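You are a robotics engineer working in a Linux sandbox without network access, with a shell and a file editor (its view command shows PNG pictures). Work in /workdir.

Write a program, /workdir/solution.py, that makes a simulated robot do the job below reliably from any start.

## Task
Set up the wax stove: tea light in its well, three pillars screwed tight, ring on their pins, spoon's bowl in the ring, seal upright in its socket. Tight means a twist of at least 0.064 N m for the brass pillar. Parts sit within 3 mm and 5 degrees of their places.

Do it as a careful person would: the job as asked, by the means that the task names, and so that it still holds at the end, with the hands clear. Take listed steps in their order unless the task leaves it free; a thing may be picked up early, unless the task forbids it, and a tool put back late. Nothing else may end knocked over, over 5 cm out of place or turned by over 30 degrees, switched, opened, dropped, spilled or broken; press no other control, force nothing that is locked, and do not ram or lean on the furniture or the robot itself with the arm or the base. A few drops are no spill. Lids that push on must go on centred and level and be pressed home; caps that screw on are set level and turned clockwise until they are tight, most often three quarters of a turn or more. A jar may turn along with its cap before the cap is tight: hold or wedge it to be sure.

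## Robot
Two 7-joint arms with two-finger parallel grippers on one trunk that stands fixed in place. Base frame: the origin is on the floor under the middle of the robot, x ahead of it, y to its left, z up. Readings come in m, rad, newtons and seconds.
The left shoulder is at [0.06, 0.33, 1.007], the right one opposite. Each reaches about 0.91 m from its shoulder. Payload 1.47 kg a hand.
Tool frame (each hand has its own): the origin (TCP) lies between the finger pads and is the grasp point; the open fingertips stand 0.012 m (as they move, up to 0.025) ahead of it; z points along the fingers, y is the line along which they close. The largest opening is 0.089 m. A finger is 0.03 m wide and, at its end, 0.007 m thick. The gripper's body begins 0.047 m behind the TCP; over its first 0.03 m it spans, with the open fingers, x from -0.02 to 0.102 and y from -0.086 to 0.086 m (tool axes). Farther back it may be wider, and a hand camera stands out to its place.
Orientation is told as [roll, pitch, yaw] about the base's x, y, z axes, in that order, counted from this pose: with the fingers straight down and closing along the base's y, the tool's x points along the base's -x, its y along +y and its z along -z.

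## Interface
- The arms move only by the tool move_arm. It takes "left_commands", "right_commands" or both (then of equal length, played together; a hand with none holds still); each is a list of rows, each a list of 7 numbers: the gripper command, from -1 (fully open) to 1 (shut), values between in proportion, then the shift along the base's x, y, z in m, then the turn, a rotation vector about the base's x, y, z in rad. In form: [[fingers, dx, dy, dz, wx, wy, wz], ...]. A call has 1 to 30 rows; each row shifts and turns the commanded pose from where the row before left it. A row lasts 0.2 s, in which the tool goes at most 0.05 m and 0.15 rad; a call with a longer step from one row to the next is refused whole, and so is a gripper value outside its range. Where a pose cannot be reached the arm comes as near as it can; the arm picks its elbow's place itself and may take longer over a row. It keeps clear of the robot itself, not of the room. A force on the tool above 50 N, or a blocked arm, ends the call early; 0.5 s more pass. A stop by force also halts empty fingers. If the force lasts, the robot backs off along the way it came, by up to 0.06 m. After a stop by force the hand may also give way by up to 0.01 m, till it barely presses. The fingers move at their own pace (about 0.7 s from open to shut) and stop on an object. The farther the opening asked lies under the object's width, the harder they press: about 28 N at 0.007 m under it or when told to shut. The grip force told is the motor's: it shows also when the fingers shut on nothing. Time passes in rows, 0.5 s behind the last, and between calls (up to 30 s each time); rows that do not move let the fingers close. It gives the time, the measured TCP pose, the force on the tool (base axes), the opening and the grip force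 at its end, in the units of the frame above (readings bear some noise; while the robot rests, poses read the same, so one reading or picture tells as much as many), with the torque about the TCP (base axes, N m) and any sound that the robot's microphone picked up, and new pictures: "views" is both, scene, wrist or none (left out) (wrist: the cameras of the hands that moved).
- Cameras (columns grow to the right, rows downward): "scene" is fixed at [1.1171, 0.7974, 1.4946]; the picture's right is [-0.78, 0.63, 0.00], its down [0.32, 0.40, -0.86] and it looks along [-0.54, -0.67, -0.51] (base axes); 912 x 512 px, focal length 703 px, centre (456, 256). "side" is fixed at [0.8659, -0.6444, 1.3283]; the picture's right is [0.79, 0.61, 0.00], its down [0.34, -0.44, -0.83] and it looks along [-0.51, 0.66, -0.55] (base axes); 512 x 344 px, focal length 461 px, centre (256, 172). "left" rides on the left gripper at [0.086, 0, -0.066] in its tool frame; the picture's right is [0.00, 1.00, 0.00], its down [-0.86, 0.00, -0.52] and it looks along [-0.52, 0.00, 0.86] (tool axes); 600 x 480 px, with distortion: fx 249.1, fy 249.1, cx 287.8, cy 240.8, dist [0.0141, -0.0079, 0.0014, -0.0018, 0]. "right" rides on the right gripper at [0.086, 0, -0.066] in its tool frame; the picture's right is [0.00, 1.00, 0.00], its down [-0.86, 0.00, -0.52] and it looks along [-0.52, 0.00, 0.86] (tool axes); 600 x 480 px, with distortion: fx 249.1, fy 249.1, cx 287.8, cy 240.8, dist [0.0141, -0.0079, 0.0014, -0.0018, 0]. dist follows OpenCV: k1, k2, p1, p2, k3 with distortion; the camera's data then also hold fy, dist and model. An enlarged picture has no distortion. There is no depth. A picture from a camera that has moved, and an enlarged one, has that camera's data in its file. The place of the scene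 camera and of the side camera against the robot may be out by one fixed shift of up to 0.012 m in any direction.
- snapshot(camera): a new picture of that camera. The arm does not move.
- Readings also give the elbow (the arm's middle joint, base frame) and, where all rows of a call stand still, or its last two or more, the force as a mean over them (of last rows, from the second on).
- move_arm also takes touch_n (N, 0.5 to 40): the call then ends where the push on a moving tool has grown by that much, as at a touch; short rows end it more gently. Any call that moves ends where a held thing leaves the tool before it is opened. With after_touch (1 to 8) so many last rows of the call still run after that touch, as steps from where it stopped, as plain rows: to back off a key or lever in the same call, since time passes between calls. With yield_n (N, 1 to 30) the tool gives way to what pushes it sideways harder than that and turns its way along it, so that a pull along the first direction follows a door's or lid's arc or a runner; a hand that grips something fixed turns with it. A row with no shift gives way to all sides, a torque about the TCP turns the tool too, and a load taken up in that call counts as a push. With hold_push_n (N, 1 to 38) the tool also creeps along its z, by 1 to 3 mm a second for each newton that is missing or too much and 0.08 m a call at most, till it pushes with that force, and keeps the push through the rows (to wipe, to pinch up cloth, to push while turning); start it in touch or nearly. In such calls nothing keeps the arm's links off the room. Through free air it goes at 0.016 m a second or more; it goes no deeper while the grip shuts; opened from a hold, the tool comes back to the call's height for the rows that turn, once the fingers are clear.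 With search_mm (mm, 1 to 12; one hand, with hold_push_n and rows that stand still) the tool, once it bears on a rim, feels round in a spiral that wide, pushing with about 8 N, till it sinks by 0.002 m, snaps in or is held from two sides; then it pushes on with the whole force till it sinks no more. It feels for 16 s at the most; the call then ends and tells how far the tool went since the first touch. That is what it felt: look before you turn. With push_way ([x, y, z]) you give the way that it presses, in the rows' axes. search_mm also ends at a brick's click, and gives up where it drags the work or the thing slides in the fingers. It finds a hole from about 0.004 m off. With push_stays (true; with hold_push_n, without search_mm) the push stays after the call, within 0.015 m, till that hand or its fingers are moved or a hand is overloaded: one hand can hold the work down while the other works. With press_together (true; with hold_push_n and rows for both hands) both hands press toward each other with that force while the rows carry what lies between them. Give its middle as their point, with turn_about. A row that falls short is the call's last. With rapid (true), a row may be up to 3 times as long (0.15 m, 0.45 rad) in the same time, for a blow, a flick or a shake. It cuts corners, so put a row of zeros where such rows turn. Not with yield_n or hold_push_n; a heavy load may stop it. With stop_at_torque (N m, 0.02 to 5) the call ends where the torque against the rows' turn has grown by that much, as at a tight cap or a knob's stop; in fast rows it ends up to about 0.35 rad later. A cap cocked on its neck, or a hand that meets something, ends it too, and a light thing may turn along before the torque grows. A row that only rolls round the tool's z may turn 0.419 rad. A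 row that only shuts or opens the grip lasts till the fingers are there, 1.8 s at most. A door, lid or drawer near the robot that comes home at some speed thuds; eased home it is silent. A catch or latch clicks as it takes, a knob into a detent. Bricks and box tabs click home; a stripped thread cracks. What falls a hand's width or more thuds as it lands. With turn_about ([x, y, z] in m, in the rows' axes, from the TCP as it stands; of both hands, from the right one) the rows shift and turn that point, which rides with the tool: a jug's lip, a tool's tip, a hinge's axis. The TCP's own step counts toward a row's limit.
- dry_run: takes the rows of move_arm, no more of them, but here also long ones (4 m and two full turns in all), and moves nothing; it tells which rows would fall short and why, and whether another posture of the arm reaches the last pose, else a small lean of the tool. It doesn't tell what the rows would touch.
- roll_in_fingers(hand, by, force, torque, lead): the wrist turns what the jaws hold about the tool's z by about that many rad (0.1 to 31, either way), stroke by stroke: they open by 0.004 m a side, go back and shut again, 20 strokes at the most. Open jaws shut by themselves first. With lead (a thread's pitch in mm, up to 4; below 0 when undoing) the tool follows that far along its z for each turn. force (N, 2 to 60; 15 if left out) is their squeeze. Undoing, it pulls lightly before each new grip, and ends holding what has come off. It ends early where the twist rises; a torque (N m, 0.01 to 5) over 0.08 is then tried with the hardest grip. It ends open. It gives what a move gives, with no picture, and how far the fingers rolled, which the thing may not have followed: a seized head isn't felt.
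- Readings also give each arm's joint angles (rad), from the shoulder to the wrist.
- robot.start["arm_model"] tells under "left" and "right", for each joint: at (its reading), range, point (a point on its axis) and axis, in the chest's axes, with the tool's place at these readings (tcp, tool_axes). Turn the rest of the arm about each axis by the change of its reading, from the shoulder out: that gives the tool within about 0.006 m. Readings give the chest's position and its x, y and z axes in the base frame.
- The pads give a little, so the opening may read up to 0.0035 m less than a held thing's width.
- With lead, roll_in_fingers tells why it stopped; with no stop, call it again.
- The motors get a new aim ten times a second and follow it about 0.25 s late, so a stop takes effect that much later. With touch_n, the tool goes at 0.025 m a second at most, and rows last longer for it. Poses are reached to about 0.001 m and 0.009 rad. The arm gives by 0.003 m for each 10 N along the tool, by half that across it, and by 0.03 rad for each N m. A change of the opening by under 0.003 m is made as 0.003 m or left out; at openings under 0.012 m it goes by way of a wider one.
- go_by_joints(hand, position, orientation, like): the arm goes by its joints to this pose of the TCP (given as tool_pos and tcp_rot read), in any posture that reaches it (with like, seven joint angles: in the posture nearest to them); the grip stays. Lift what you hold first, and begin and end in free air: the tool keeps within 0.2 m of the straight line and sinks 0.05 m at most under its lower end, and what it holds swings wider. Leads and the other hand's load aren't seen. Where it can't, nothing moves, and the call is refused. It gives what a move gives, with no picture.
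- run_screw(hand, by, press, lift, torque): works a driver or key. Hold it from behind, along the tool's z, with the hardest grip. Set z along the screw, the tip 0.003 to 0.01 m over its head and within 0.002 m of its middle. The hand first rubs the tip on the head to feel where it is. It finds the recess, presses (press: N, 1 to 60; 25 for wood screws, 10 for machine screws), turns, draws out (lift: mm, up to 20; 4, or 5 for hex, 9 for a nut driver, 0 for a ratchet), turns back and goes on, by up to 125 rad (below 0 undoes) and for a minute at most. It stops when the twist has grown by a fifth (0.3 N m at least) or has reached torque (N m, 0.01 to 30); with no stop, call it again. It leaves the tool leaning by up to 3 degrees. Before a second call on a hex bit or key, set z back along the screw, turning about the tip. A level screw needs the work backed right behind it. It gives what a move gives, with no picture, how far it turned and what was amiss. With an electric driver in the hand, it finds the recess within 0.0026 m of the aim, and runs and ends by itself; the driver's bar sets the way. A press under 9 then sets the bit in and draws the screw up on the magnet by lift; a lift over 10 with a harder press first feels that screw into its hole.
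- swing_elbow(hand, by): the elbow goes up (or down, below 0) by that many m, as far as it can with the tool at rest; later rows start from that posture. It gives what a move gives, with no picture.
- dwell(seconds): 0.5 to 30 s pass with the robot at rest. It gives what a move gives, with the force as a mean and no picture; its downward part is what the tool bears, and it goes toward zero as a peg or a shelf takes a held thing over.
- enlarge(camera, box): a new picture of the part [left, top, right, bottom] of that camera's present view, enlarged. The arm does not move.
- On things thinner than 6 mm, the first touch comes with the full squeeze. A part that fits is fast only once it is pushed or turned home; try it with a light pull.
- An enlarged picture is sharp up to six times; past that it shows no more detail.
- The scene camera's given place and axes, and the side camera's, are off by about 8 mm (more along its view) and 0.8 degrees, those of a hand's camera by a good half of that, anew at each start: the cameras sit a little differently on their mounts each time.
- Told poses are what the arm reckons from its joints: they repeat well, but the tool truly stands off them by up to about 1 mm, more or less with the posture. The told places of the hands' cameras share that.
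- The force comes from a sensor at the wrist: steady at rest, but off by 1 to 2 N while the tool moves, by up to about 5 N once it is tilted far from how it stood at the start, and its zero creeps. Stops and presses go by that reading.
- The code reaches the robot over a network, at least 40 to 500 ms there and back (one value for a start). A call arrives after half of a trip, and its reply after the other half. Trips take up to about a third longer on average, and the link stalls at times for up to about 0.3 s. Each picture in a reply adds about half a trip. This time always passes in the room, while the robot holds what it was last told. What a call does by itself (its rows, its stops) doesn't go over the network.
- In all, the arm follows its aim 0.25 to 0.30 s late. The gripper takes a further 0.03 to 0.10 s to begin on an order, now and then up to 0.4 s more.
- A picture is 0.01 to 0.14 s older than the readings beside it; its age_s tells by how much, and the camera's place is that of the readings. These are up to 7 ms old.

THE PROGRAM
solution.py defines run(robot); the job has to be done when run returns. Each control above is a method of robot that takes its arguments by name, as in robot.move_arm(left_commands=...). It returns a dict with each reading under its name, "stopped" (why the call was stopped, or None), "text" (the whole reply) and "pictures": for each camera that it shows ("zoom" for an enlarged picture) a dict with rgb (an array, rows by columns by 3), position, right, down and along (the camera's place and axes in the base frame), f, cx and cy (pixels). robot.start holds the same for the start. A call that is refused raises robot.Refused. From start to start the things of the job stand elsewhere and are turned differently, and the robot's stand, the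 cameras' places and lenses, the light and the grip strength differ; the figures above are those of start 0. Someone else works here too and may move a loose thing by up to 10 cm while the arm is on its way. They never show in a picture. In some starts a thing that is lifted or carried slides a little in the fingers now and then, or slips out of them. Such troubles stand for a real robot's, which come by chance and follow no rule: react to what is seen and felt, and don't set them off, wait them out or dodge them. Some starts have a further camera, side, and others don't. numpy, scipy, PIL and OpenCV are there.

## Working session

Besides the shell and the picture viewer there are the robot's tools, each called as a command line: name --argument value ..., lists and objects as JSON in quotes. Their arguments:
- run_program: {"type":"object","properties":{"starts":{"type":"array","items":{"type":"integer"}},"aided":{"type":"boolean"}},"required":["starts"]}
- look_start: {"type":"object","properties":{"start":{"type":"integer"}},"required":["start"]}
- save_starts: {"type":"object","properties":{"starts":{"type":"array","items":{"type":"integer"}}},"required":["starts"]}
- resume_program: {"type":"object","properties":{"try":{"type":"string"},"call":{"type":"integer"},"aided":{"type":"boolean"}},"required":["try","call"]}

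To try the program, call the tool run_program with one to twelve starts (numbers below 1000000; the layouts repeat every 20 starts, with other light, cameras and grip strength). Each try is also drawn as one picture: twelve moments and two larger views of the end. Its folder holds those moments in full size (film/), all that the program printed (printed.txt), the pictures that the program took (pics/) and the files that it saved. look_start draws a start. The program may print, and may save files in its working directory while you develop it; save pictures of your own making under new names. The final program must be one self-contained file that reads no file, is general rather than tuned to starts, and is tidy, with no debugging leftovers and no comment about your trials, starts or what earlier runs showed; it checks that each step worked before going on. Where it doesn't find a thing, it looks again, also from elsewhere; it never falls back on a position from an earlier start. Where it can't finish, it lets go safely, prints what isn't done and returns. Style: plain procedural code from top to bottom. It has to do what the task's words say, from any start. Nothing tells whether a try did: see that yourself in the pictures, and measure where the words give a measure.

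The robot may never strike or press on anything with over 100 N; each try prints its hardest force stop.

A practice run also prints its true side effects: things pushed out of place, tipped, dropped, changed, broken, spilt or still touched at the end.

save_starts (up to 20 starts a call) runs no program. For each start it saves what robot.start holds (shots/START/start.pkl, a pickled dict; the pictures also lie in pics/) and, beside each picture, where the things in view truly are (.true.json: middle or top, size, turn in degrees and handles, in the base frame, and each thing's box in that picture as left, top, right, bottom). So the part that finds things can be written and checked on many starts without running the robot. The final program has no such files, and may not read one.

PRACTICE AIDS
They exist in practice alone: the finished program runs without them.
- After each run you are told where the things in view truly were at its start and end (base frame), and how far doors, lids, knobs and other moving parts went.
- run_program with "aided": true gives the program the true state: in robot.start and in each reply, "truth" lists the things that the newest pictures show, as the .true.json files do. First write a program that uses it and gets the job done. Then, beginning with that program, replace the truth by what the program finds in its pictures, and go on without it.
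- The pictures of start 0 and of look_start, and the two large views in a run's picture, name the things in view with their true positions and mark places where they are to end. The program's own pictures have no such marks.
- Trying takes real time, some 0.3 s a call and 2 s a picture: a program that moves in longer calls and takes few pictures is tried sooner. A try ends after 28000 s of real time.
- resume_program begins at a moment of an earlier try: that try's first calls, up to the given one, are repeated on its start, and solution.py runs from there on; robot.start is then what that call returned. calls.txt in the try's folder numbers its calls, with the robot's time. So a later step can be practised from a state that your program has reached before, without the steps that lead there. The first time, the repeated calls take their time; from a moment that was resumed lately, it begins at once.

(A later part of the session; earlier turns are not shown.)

View /workdir/dev/m0.png

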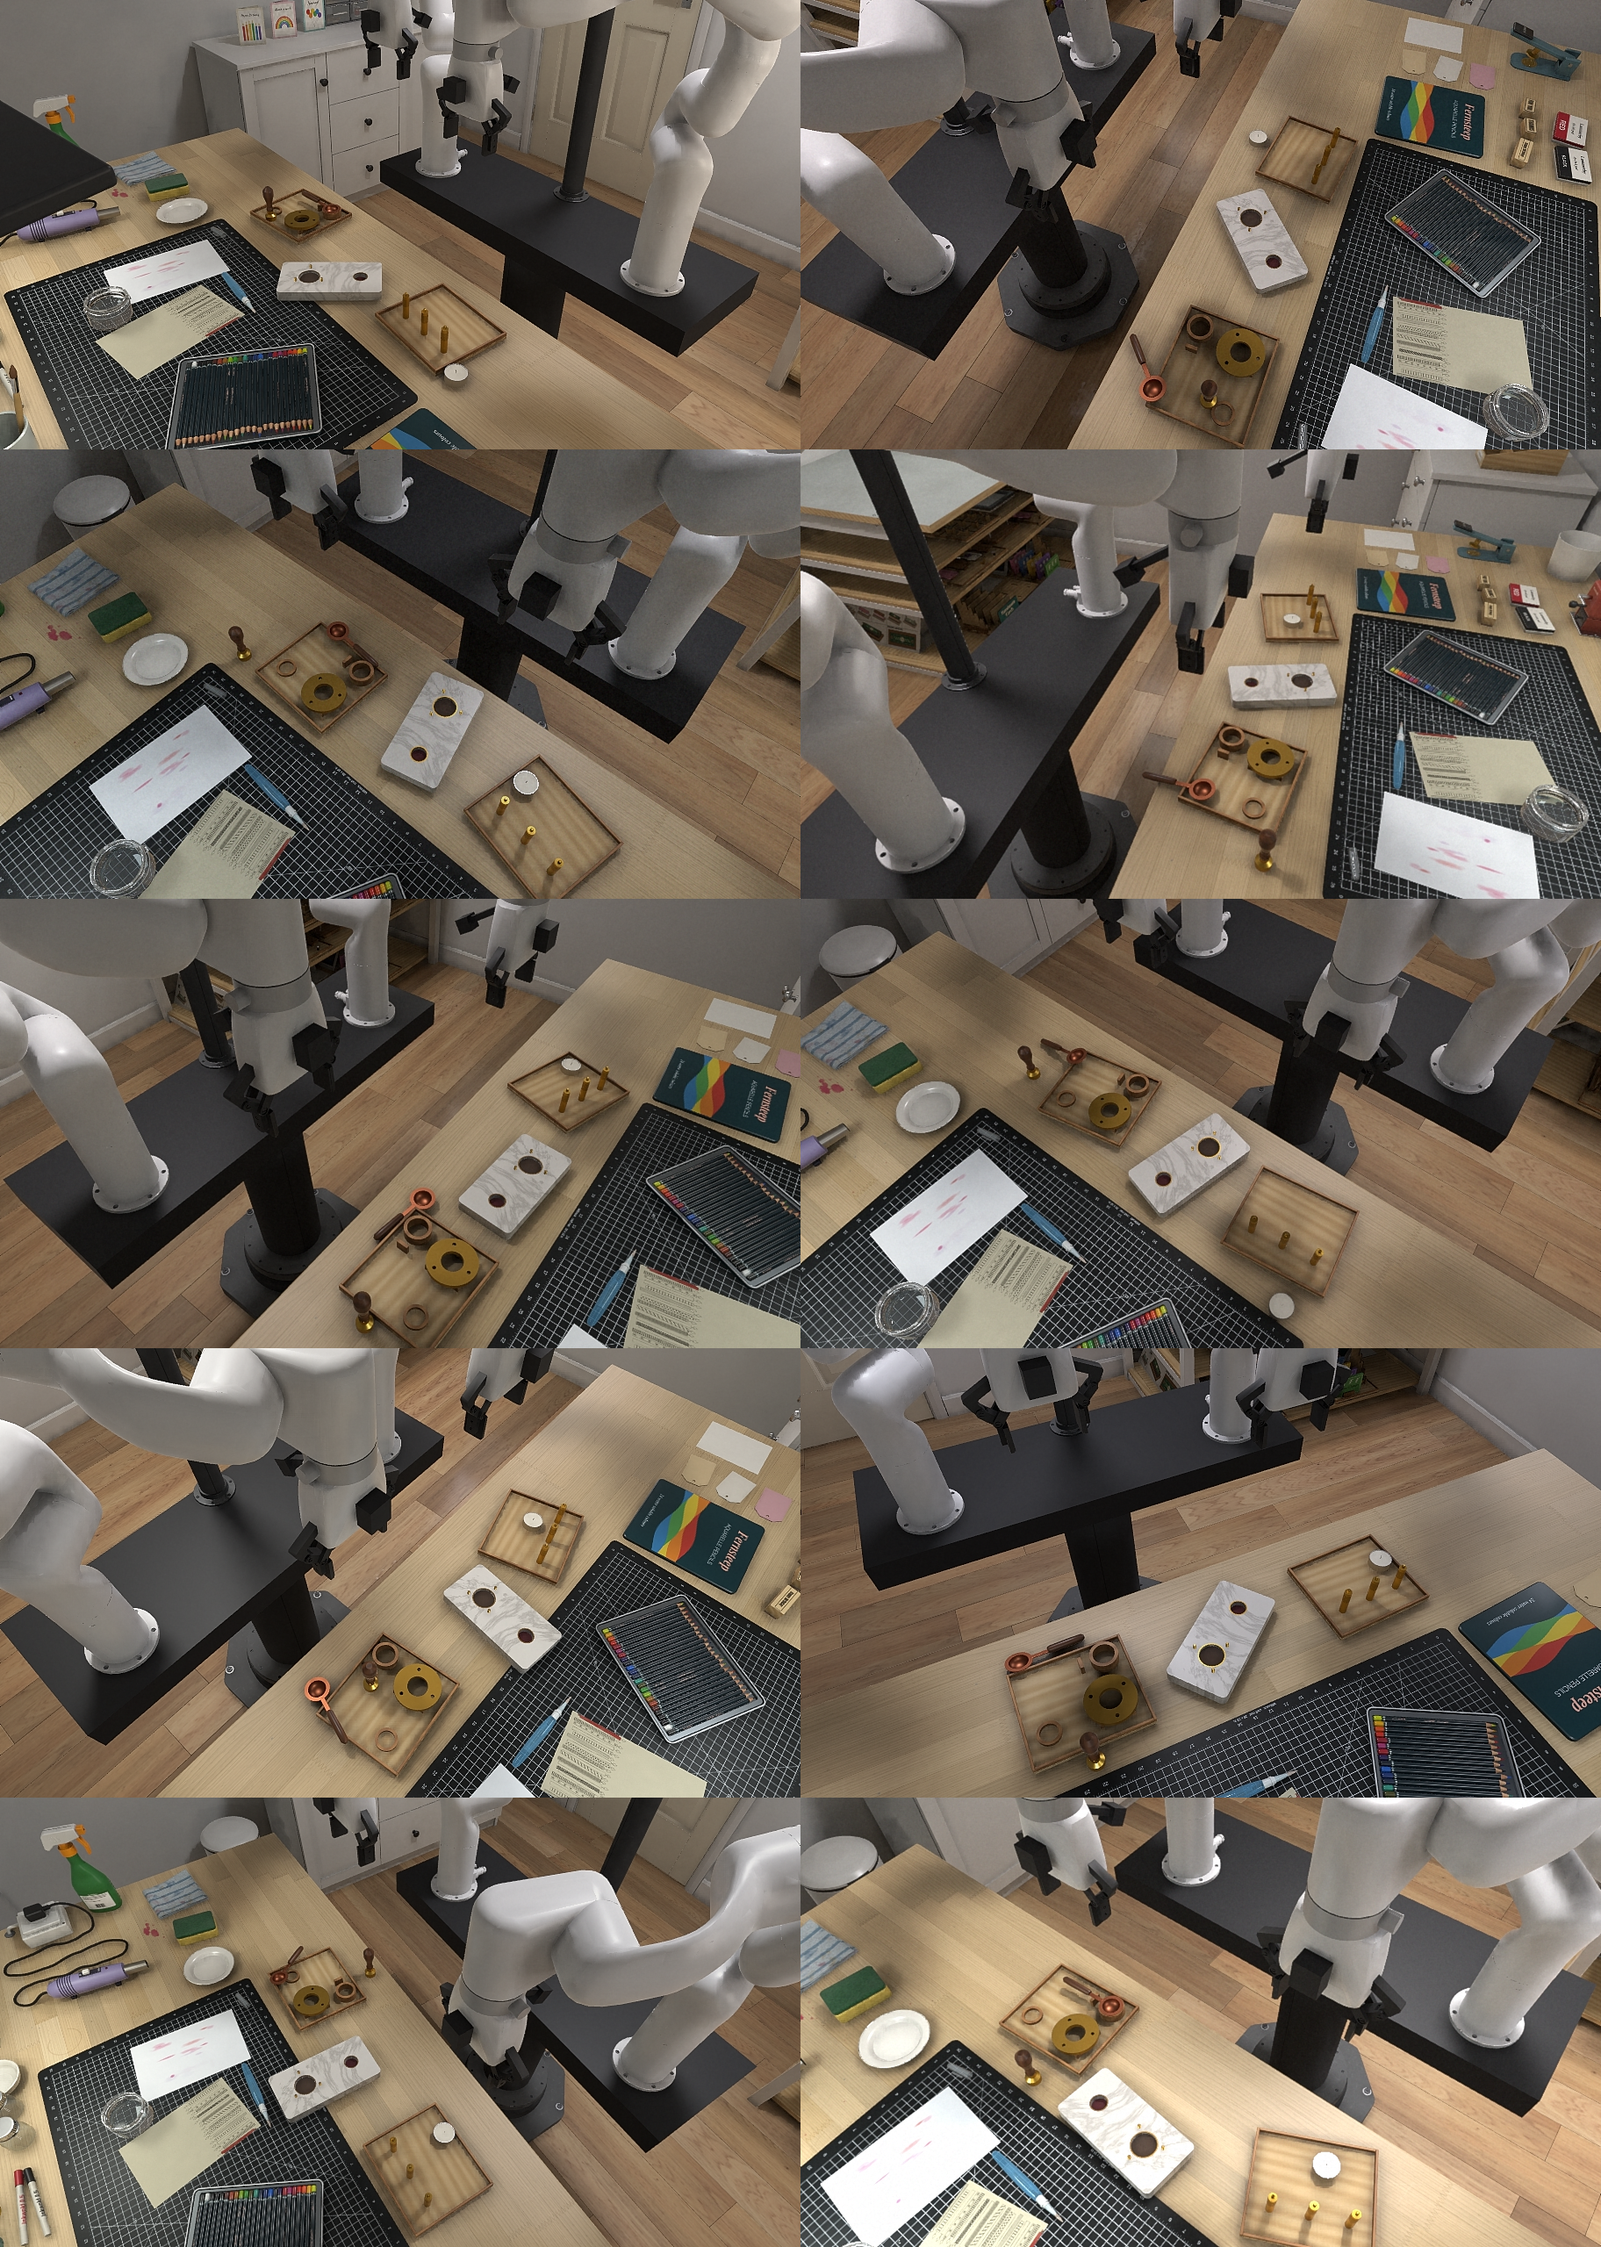

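View /workdir/dev/m1.png

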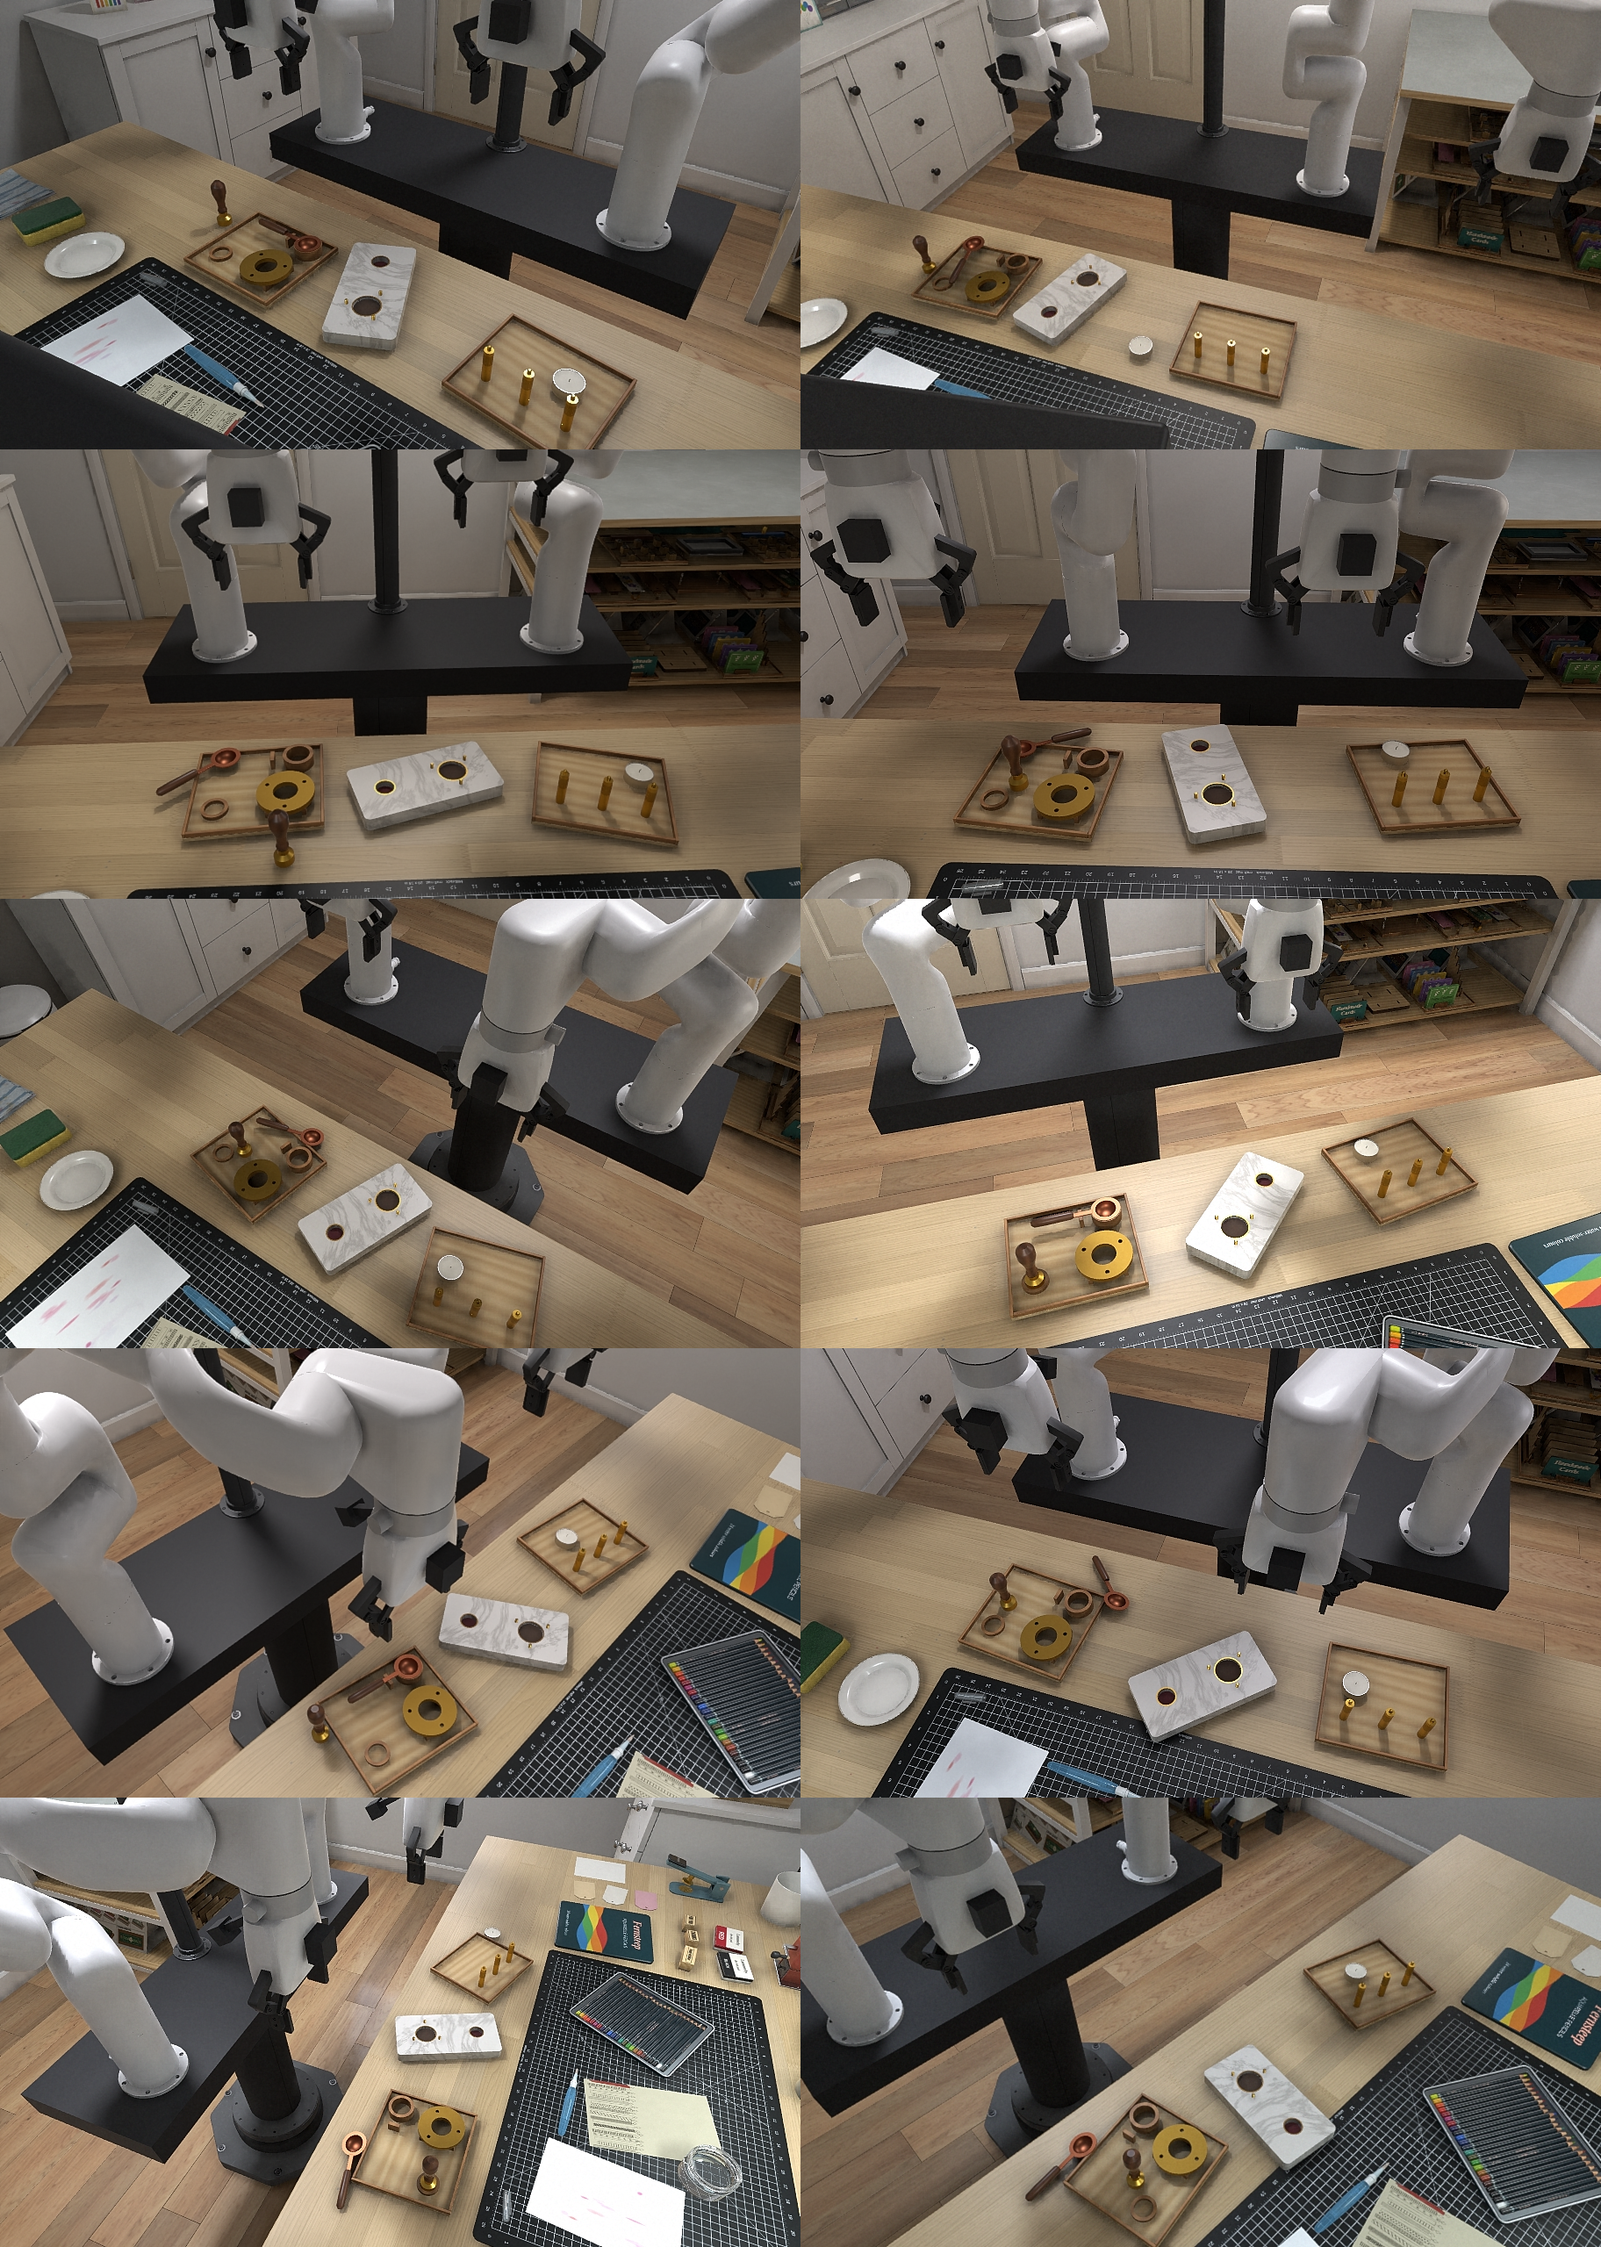

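```bash
cd /workdir; cat > dev/truth.py <<'E'
import json,pickle,glob
N=['marble stove base','brass pillar','tea light','brass ring','melting spoon','wax seal','spoon tray','pillar tray']
def load(s):
    T={}
    for f in glob.glob(f'/workdir/shots/{s}/pics/*.true.json'):
        for t in json.load(open(f))['things']:
            if 'centre' in t: T[(t['name'],tuple(t['centre']))]=t
    return [T[k] for k in sorted(T)]
if __name__=='__main__':
  for n in N:
    print(n)
    for s in range(20):
        print('  ',s,*[f"{t['centre']} {t.get('yaw')} {t.get('tilt')} {t.get('foot_top_z')}" for t in load(s) if t['name']==n][:1])
  print({(t['name'],str(t)) for s in range(20) for t in load(s) if 'size' not in t})
E
python3 dev/truth.py | awk '/^marble|^tea|^melting|^wax/{p=1} /^brass|^spoon tray|^pillar/{p=0} p||/^\{/' | cut -c1-700
```

```text
marble stove base
   0 [0.606, -0.042, 0.776] 142.0 1 [0.759, 0.793]
   1 [0.627, -0.05, 0.774] -47.0 0 [0.759, 0.789]
   2 [0.46, 0.138, 0.774] 12.0 0 [0.759, 0.789]
   3 [0.536, 0.13, 0.774] -161.0 0 [0.759, 0.789]
   4 [0.609, 0.052, 0.774] -95.0 0 [0.759, 0.789]
   5 [0.576, 0.025, 0.774] -15.0 0 [0.759, 0.789]
   6 [0.543, 0.142, 0.776] -8.0 1 [0.759, 0.793]
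   7 [0.585, 0.052, 0.774] 129.0 0 [0.759, 0.789]
   8 [0.633, 0.015, 0.776] 178.0 1 [0.759, 0.793]
   9 [0.613, -0.022, 0.776] -95.0 2 [0.759, 0.793]
   10 [0.481, 0.08, 0.774] -154.0 0 [0.759, 0.789]
   11 [0.622, -0.039, 0.774] -14.0 0 [0.759, 0.789]
   12 [0.504, 0.04, 0.774] -73.0 0 [0.759, 0.789]
   13 [0.466, -0.102, 0.774] -165.0 0 [0.759, 0.789]
   14 [0.565, 0.008, 0.774] -22.0 0 [0.759, 0.789]
   15 [0.576, 0.12, 0.774] 136.0 0 [0.759, 0.789]
   16 [0.473, 0.108, 0.774] -148.0 0 [0.759, 0.789]
   17 [0.485, 0.017, 0.776] -49.0 1 [0.759, 0.793]
   18 [0.564, -0.068, 0.774] 24.0 0 [0.759, 0.789]
   19 [0.68, 0.043, 0.776] -7.0 1 [0.759, 0.793]
tea light
   0 [0.587, 0.295, 0.767] -77.0 0 [0.759, 0.776]
   1 [0.541, 0.19, 0.768] 151.0 0 [0.759, 0.776]
   2 [0.447, 0.309, 0.775] 156.0 0 [0.767, 0.783]
   3 [0.526, 0.347, 0.775] 62.0 0 [0.767, 0.783]
   4 [0.553, 0.387, 0.775] 42.0 0 [0.767, 0.783]
   5 [0.689, 0.284, 0.768] 172.0 0 [0.759, 0.776]
   6 [0.468, 0.358, 0.775] 26.0 0 [0.767, 0.783]
   7 [0.558, 0.371, 0.775] 144.0 0 [0.767, 0.783]
   8 [0.505, 0.237, 0.775] 157.0 0 [0.767, 0.783]
   9 [0.481, 0.248, 0.775] -55.0 0 [0.767, 0.783]
   10 [0.482, 0.38, 0.775] 52.0 0 [0.767, 0.783]
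   11 [0.692, 0.125, 0.768] 39.0 0 [0.759, 0.776]
   12 [0.508, 0.34, 0.775] 82.0 0 [0.767, 0.783]
   13 [0.41, 0.162, 0.775] 58.0 0 [0.767, 0.783]
   14 [0.571, 0.167, 0.775] 84.0 0 [0.767, 0.783]
   15 [0.512, 0.339, 0.775] -75.0 0 [0.767, 0.783]
   16 [0.43, 0.346, 0.775] 52.0 0 [0.767, 0.783]
   17 [0.426, 0.234, 0.775] 37.0 0 [0.767, 0.783]
   18 [0.571, 0.287, 0.767] 156.0 0 [0.759, 0.775]
   19 [0.603, 0.367, 0.775] 22.0 0 [0.767, 0.783]
melting spoon
   0 [0.465, -0.301, 0.784] -82.0 0 [0.773, 0.795]
   1 [0.536, -0.35, 0.776] 136.0 15 [0.749, 0.803]
   2 [0.425, -0.079, 0.783] 85.0 5 [0.766, 0.8]
   3 [0.416, -0.151, 0.773] 175.0 8 [0.752, 0.793]
   4 [0.494, -0.11, 0.767] -100.0 5 [0.75, 0.784]
   5 [0.528, -0.331, 0.776] -89.0 15 [0.749, 0.804]
   6 [0.435, -0.182, 0.776] -18.0 8 [0.756, 0.796]
   7 [0.491, -0.21, 0.767] 94.0 15 [0.745, 0.789]
   8 [0.57, -0.283, 0.779] -145.0 11 [0.76, 0.798]
   9 [0.464, -0.23, 0.784] -86.0 0 [0.773, 0.795]
   10 [0.464, -0.104, 0.784] -89.0 0 [0.773, 0.795]
   11 [0.608, -0.28, 0.78] 12.0 6 [0.763, 0.798]
   12 [0.476, -0.277, 0.777] -48.0 1 [0.765, 0.79]
   13 [0.399, -0.337, 0.774] 121.0 8 [0.754, 0.794]
   14 [0.503, -0.203, 0.775] -72.0 11 [0.755, 0.795]
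   15 [0.533, -0.124, 0.784] -89.0 0 [0.773, 0.795]
   16 [0.407, -0.097, 0.784] -101.0 0 [0.773, 0.795]
   17 [0.354, -0.187, 0.767] -137.0 26 [0.743, 0.792]
   18 [0.5, -0.387, 0.767] -78.0 14 [0.746, 0.788]
   19 [0.549, -0.247, 0.767] -84.0 15 [0.745, 0.789]
wax seal
   0 [0.578, -0.333, 0.809] 131.0 0 [0.767, 0.851]
   1 [0.649, -0.358, 0.809] 141.0 0 [0.767, 0.851]
   2 [0.562, -0.229, 0.801] 176.0 0 [0.759, 0.843]
   3 [0.574, -0.239, 0.801] -153.0 0 [0.759, 0.843]
   4 [0.558, -0.287, 0.801] 68.0 0 [0.759, 0.843]
   5 [0.6, -0.344, 0.801] -151.0 0 [0.759, 0.843]
   6 [0.456, -0.104, 0.809] -73.0 0 [0.767, 0.851]
   7 [0.689, -0.193, 0.801] 57.0 0 [0.759, 0.843]
   8 [0.419, -0.173, 0.801] 134.0 0 [0.759, 0.843]
   9 [0.634, -0.202, 0.801] -119.0 0 [0.759, 0.843]
   10 [0.478, -0.245, 0.801] 166.0 0 [0.759, 0.843]
   11 [0.637, -0.345, 0.801] -166.0 0 [0.759, 0.843]
   12 [0.622, -0.141, 0.801] 123.0 0 [0.759, 0.843]
   13 [0.483, -0.36, 0.809] -77.0 0 [0.767, 0.851]
   14 [0.578, -0.244, 0.809] 180.0 0 [0.767, 0.851]
   15 [0.617, -0.189, 0.809] -89.0 0 [0.767, 0.851]
   16 [0.395, -0.215, 0.801] 121.0 0 [0.759, 0.843]
   17 [0.436, -0.323, 0.809] -137.0 0 [0.767, 0.851]
   18 [0.626, -0.367, 0.809] -89.0 0 [0.767, 0.851]
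   19 [0.639, -0.184, 0.809] 162.0 0 [0.767, 0.851]
{('sponge', "{'name': 'sponge', 'centre': [0.66, -0.62, 0.776], 'corners': [[0.709, -0.598, 0.763], [0.621, -0.583, 0.763], [0.611, -0.642, 0.777], [0.699, -0.657, 0.789]], 'top_z': 0.791}"), ('scrap paper', "{'name': 'scrap paper', 'centre': [0.791, -0.142, 0.763], 'corners': [[0.905, -0.082, 0.763], [0.69, -0.062, 0.763], [0.677, -0.202, 0.763], [0.893, -0.221, 0.763]], 'top_z': 0.763, 'own_corners': [[0.69, -0.062, 0.763], [0.677, -0.202, 0.763], [0.893, -0.221, 0.763], [0.905, -0.082, 0.763]], 'lies_open': 1.0, 'box': [77, 289, 147, 353]}"), ('scrap paper', "{'name': 'scrap paper', 'centre': [0.791, -0.142, 0.763], 'corners': [[0.905, -0.082, 0.763], [0.69, -0.062, 0.763], [0.677, -0.202
```

```bash
cd /workdir; cat > dev/base.py <<'E'
import numpy as np, cv2, pickle, time
from scipy.spatial.transform import Rotation as Rot
R0=np.diag([-1.,1,-1])
class S: pass
st=S()
def init(robot):
    st.robot=robot; st.last=robot.start; st.grip={'left':-1,'right':-1}
def rpy(r): return Rot.from_euler('xyz',r).as_matrix()@R0
def pose(h,r=None):
    r=r or st.last
    return np.array(r[h+'_tool_pos']), rpy(r[h+'_tcp_rot'])
def call(name,**k):
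    r=getattr(st.robot,name)(**k)
    if 'left_tool_pos' in r: st.last=r
    return r
def goto(h,p,R,grip=None,step=0.045,**k):
    if grip is not None: st.grip[h]=grip
    p0,Ra=pose(h)
    d=np.array(p)-p0; w=Rot.from_matrix(R@Ra.T).as_rotvec()
    n=max(1,int(np.ceil(max(np.linalg.norm(d)/step,np.linalg.norm(w)/0.14))))
    rows=[[st.grip[h],*(d/n),*(w/n)]]*n
    for i in range(0,n,30):
        r=call('move_arm',**{h+'_commands':[list(map(float,x)) for x in rows[i:i+30]]},**k)
    p1,R1=pose(h)
    print('goto',h,np.round(p,4),'err',np.round((p1-p)*1000,1),np.round(Rot.from_matrix(R1@R.T).as_rotvec(),3),r['stopped'],'t',r['t'])
    return r
def Rz(a): return Rot.from_euler('z',a).as_matrix()
def Ry(a): return Rot.from_euler('y',a).as_matrix()
def proj(pic,P):
    P=np.atleast_2d(P)-pic['position']
    x=P@pic['right']; y=P@pic['down']; z=P@pic['along']
    return np.c_[pic['cx']+pic['f']*x/z, pic['cy']+pic['f']*y/z]
def truth(name):
    return [t for t in st.robot.start['truth'] if t['name']==name]
E
cat > dev/e1.py <<'E'
def run(robot):
    init(robot)
    print(type(robot.start['truth']), str(robot.start['truth'])[:300])
    tr=robot.start['truth']
    if isinstance(tr,dict): robot.start['truth']=tr['things']
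    def shot(h,P,yaw,pitch,dist,size):
        R=Rz(yaw)@Ry(pitch)@R0
        al=R@np.array([-0.5172,0,0.856])
        p=np.array(P)-al*dist-R@np.array([0.086,0,-0.066])
        goto(h,p,R)
        r=robot.snapshot(camera=h)
        print(r['text'][:300])
        uv=proj(r['pictures'][h],P)[0]
        z=robot.enlarge(camera=h,box=[int(uv[0]-size*1.25),int(uv[1]-size),int(uv[0]+size*1.25),int(uv[1]+size)])
        print(z['text'][-400:],{a:(b if a!='rgb' else b.shape) for a,b in z['pictures']['zoom'].items()})
    b=truth('marble stove base')[0]; c=np.array(b['centre']); a=np.radians(b['yaw'])
    ax=np.array([np.cos(a),np.sin(a),0])
    well=c-0.04*ax+[0,0,0.015]
    shot('left',c+[0,0,.015],0,0,0.2,130)
    shot('left',well,0,0,0.16,65)
    shot('left',c+0.055*ax+[0,0,.015],0,0,0.16,50)
    P=truth('brass pillar')
    shot('left',np.array(P[1]['centre']),0,-0.3,0.2,50)
    shot('left',np.array(truth('tea light')[0]['centre']),0,0,0.22,45)
    shot('right',np.array(truth('brass ring')[0]['centre']),0,0,0.22,55)
    shot('right',np.array(truth('melting spoon')[0]['centre']),0,0,0.24,65)
    shot('right',np.array(truth('wax seal')[0]['centre']),0,-0.3,0.22,55)
E
cat dev/base.py dev/e1.py > solution.py
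```

```text
(no output)
```

run_program --starts '[0]' --aided true

```text
start 0: the program ran to its end; ended at 16 s after 24 calls; force stops 0; side effects: none; picture: runs/003_start0/film.png
truly, at the start (base frame, m): marble stove base middle [0.606, -0.042, 0.776], turned 142.0 degrees; tea light middle [0.587, 0.295, 0.767], turned -77.0 degrees; brass ring middle [0.537, -0.264, 0.783], turned -82.0 degrees; melting spoon middle [0.465, -0.301, 0.784], turned -82.0 degrees; wax seal middle [0.578, -0.333, 0.809], turned 131.0 degrees; brass pillar middle [0.564, 0.24, 0.796], turned -93.0 degrees; brass pillar middle [0.56, 0.185, 0.796], turned -93.0 degrees; brass pillar middle [0.557, 0.13, 0.796], turned -93.0 degrees; pillar tray middle [0.525, 0.187, 0.767], turned -93.0 degrees; spoon tray middle [0.514, -0.307, 0.772], turned -82.0 degrees
truly, at the end (base frame, m): marble stove base middle [0.606, -0.042, 0.776], turned 142.0 degrees; tea light middle [0.587, 0.295, 0.767], turned -77.0 degrees; brass ring middle [0.537, -0.264, 0.783], turned -82.0 degrees; melting spoon middle [0.465, -0.301, 0.784], turned -82.0 degrees; wax seal middle [0.578, -0.333, 0.809], turned 131.0 degrees; brass pillar middle [0.564, 0.24, 0.796], turned -93.0 degrees; brass pillar middle [0.56, 0.185, 0.796], turned -93.0 degrees; brass pillar middle [0.557, 0.13, 0.796], turned -93.0 degrees; spoon tray middle [0.514, -0.307, 0.772], turned -82.0 degrees; pillar tray middle [0.525, 0.187, 0.767], turned -93.0 degrees; brush cap middle [0.7, -0.357, 0.768], turned 10.0 degrees; pencil tin lid middle [0.775, 0.415, 0.763], turned -86.0 degrees; lemon pencil middle [0.788, 0.164, 0.769], turned -119.0 degrees; yellow pencil middle [0.795, 0.159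, 0.769], turned -119.0 degrees; mixing saucer middle [0.725, -0.49, 0.768], turned -90.0 degrees; orange pencil middle [0.802, 0.155, 0.769], turned -119.0 degrees
': 227.8, 'age_s': 0.036, 'rgb': (479, 600, 3)}
goto left [ 0.5659 -0.0081  0.862 ] err [-0.2  0.7 -0.3] [-0.002 -0.002 -0.   ] None t 5.3
taken
4.79 times; it has an f, cx and cy of its own {'position': array([ 0.4784, -0.0067,  0.9273]), 'right': array([-0.e+00,  1.e+00, -6.e-04]), 'down': array([8.558e-01, 3.000e-04, 5.173e-01]), 'along': array([ 5.173e-01, -6.000e-04, -8.558e-01]), 'f': 1193.2, 'cx': 315.2, 'cy': 229.1, 'age_s': 0.045, 'rgb': (479, 600, 3)}
goto left [0.5123 0.185  0.8913] err [-0.7 -0.4 -0.4] [ 0.     0.002 -0.005] None t 7.5
taken
4.79 times; it has an f, cx and cy of its own {'position': array([0.4089, 0.1861, 0.9286]), 'right': array([ 7.0e-04,  1.0e+00, -2.7e-03]), 'down': array([0.6662, 0.0016, 0.7458]), 'along': array([ 0.7458, -0.0023, -0.6662]), 'f': 1193.2, 'cx': 305.7, 'cy': 229.1, 'age_s': 0.044, 'rgb': (479, 600, 3)}
goto left [0.5592 0.295  0.8893] err [ 0.3 -0.4 -0.2] [ 0.004 -0.002  0.003] None t 9.3
taken
5.32 times; it has an f, cx and cy of its own {'position': array([0.4722, 0.2952, 0.9551]), 'right': array([-0.0061,  1.    ,  0.0036]), 'down': array([0.8554, 0.0033, 0.5181]), 'along': array([ 0.5181,  0.0062, -0.8554]), 'f': 1325.2, 'cx': 314.4, 'cy': 238.3, 'age_s': 0.027, 'rgb': (479, 600, 3)}
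goto right [ 0.5092 -0.264   0.9053] err [ 0.2 -0.8  0.6] [ 0.     0.003 -0.002] None t 11.8
taken
4.35 times; it has an f, cx and cy of its own {'position': array([ 0.4243, -0.2638,  0.9727]), 'right': array([-4.e-04,  1.e+00, -7.e-04]), 'down': array([8.564e-01, 8.000e-04, 5.164e-01]), 'along': array([ 5.164e-01, -4.000e-04, -8.564e-01]), 'f': 1084.3, 'cx': 300.6, 'cy': 247.3, 'age_s': 0.042, 'rgb': (479, 600, 3)}
goto right [ 0.4269 -0.301   0.9234] err [-0.7  0.3 -0.8] [ 0.002 -0.004  0.   ] None t 13.5
taken
3.68 times; it has an f, cx and cy of its own {'position': array([ 0.3413, -0.2994,  0.9898]), 'right': array([-3.e-04,  1.e+00, -1.e-04]), 'down': array([8.557e-01, 3.000e-04, 5.175e-01]), 'along': array([ 5.175e-01,  1.000e-04, -8.557e-01]), 'f': 917.6, 'cx': 307.7, 'cy': 246.3, 'age_s': 0.021, 'rgb': (479, 600, 3)}
goto right [ 0.5153 -0.333   0.9176] err [-0.1 -0.3  0.6] [-0.005  0.005  0.001] None t 15.1
taken
4.35 times; it has an f, cx and cy of its own {'position': array([ 0.4144, -0.3318,  0.9569]), 'right': array([-3.0e-04,  1.0e+00, -4.7e-03]), 'down': array([0.6657, 0.0037, 0.7462]), 'along': array([ 0.7462, -0.003 , -0.6657]), 'f': 1084.3, 'cx': 305.2, 'cy': 247.3, 'age_s': 0.02, 'rgb': (479, 600, 3)}
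```

```bash
cd /workdir; ls runs/003_start0 runs/003_start0/pics | tr '\n' ' '; head -c 900 runs/003_start0/printed.txt; cat > dev/mont.py <<'E'
import sys
from PIL import Image, ImageDraw
def mont(fs,out,cols=2,w=None):
    ims=[Image.open(f).convert('RGB') if isinstance(f,str) else Image.fromarray(f) for f in fs]
    if w: ims=[i.resize((w,int(i.height*w/i.width)),Image.LANCZOS) for i in ims]
    W=max(i.width for i in ims);H=max(i.height for i in ims)
    M=Image.new('RGB',(W*cols,H*((len(ims)+cols-1)//cols)))
    for k,i in enumerate(ims):
        if isinstance(fs[k],str): ImageDraw.Draw(i).text((3,3),'/'.join(fs[k].split('/')[-3::2]),fill=(0,255,0))
        M.paste(i,((k%cols)*W,(k//cols)*H))
    M.save(out)
if __name__=='__main__':
    mont(sys.argv[4:],sys.argv[1],int(sys.argv[2]),int(sys.argv[3]) or None)
E
python3 dev/mont.py dev/m.png 3 0 runs/003_start0/pics/*zoom*.png runs/003_start0/pics/$(ls runs/003_start0/pics | grep left.png | sed -n 2p)
```

```text
runs/003_start0: calls.txt film film.png pics printed.txt solution.py  runs/003_start0/pics: 000_left.json 000_left.png 000_right.json 000_right.png 000_scene.json 000_scene.png 000_side.json 000_side.png 002_left.json 002_left.png 003_zoom.json 003_zoom.png 005_left.json 005_left.png 006_zoom.json 006_zoom.png 009_left.json 009_left.png 010_zoom.json 010_zoom.png 012_left.json 012_left.png 013_zoom.json 013_zoom.png 015_left.json 015_left.png 016_zoom.json 016_zoom.png 019_right.json 019_right.png 020_zoom.json 020_zoom.png 022_right.json 022_right.png 023_zoom.json 023_zoom.png 025_right.json 025_right.png 026_zoom.json 026_zoom.png <class 'list'> [{'name': 'marble stove base', 'centre': [0.606, -0.042, 0.776], 'size': [0.2, 0.1, 0.03], 'yaw': 142.0, 'tilt': 1, 'foot_top_z': [0.759, 0.793]}, {'name': 'tea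 light', 'centre': [0.587, 0.295, 0.767], 'size': [0.038, 0.038, 0.016], 'yaw': -77.0, 'tilt': 0, 'foot_top_z': [0.759, 0.776]}, {'name': 'b
goto left [ 0.5886 -0.042   0.8962] err [ 0.5 -0.3  0.8] [ 0.001  0.002 -0.   ] None t 2.0
taken
1.85 times; it has an f, cx and cy of its own {'position': array([ 0.5017, -0.0409,  0.9629]), 'right': array([ 1.e-04,  1.e+00, -6.e-04]), 'down': array([8.557e-01, 3.000e-04, 5.176e-01]), 'along': array([ 5.176e-01, -5.000e-04, -8.557e-01]), 'f': 460.0, 'cx': 302.9, 'cy': 237.7, 'age_s': 0.023, 'rgb': (479, 600, 3)}
goto left [ 0.6408 -0.0666  0.862 ] err [-0.2  0.1  0.1] [0. 0. 0.] None t 3.5
taken
3.68 times; it has an f, cx and cy of its own {'position': array([ 0.5533, -0.0653
```

View /workdir/dev/m.png

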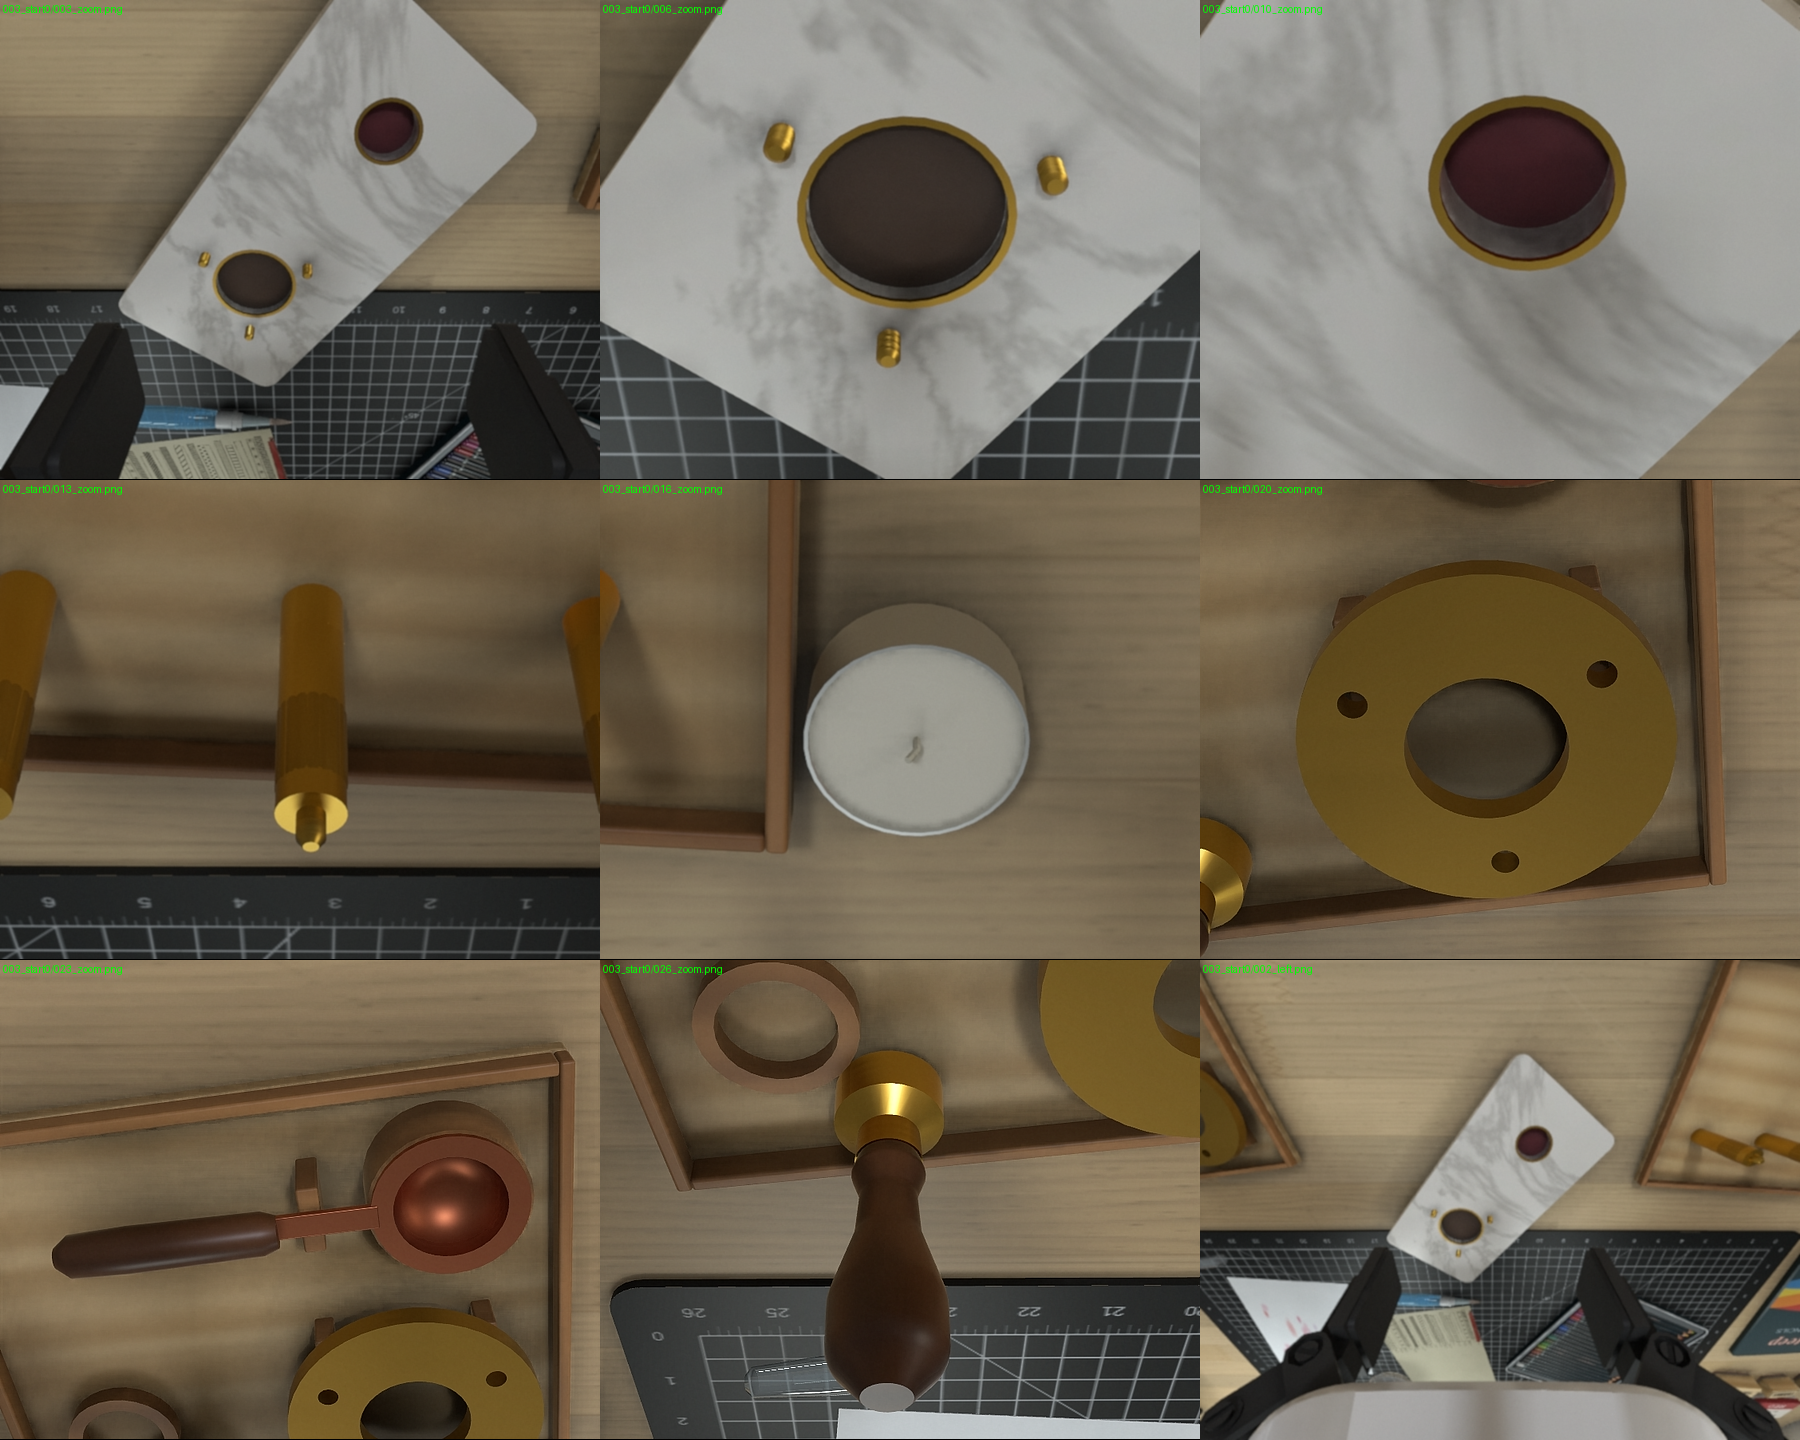

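```bash
cd /workdir; cat >> dev/base.py <<'E'
LOG=[]
CAM=np.array([0.086,0,-0.066]); AL=np.array([-0.5172,0,0.856])
def azim(h,P): return np.arctan2(P[1]-(0.33 if h=='left' else -0.33),P[0]-0.06)
def shot(h,P,yaw,pitch,dist,rad,tag,off=0.0,roll=0):
    R=Rz(yaw)@Ry(pitch)@Rot.from_euler('x',roll).as_matrix()@R0
    al=R@Ry(off)@AL
    p=np.array(P)-al*dist-R@CAM
    r=goto(h,p,R)
    print('   joints',r[h+'_joint angles'])
    return zoom(h,P,rad,tag)
def zoom(h,P,rad,tag):
    p,R=pose(h)
    c=p+R@CAM; d=np.array(P)-c
    x=d@R[:,1]; z=d@(R@AL); y=d@(R@np.array([-0.856,0,-0.5172]))
    k=st.robot.start['pictures'][h]
    u=k['cx']+k['f']*x/z; v=k['cy']+k['f']*y/z; s=max(40,k['f']*rad/z)
    s=min(s,239); u=np.clip(u,s*1.25,600-s*1.25); v=np.clip(v,s,480-s)
    r=st.robot.enlarge(camera=h,box=[int(u-s*1.25),int(v-s),int(u+s*1.25),int(v+s)])
    pic=dict(r['pictures']['zoom']); pic.update(tag=tag,hand=h,tool=p,R=R,q=st.last[h+'_joint angles'],gap=st.last[h+'_finger_gap'])
    LOG.append(pic); return pic
def dump():
    pickle.dump({'log':LOG,'start':st.robot.start},open('log.pkl','wb'))
E
cat > dev/e2.py <<'E'
def run(robot):
    init(robot)
    b=truth('marble stove base')[0]; c=np.array(b['centre'])+[0,0,.015]; a=np.radians(b['yaw'])
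    ax=np.array([np.cos(a),np.sin(a),0]); well=c-0.045*ax; sock=c+0.055*ax
    r=robot.dry_run(left_commands=[[-1,0.3,0,-0.1,0,0,0],[-1,0.2,0,0,0,0,0],[-1,-0.2,0,0,0,0,-1.5],[-1,0,0,0,0,0,-1.5]])
    print(r)
    r=robot.dry_run(left_commands=[[-1,0.1,0,-0.1,0,0,0]])
    print(r)
    for h,s in (('left',1),('right',-1)):
        o='right' if h=='left' else 'left'
        goto(o,[0.33,-s*0.42,1.08],Rz(-s*0.9)@R0)
        az=azim(h,c)
        for i,(y,pt,d) in enumerate([(0.5,0,0.2),(0.5,0.4,0.24),(0.5,-0.3,0.22),(1.3,0,0.2),(2.1,0,0.2),(2.9,0,0.2),(2.9,0.4,0.22),(2.1,0,0.28),(1.3,0.4,0.24)]):
            shot(h,c,az+s*y,pt,d,0.115,'base')
            if i in (0,2,4,6):
                zoom(h,well,0.035,'well'); zoom(h,sock,0.03,'sock')
        goto(h,[0.45,s*0.2,1.08],Rz(s*0.9)@R0)
    dump()
E
cat dev/base.py dev/e2.py > solution.py
```

```text
(no output)
```

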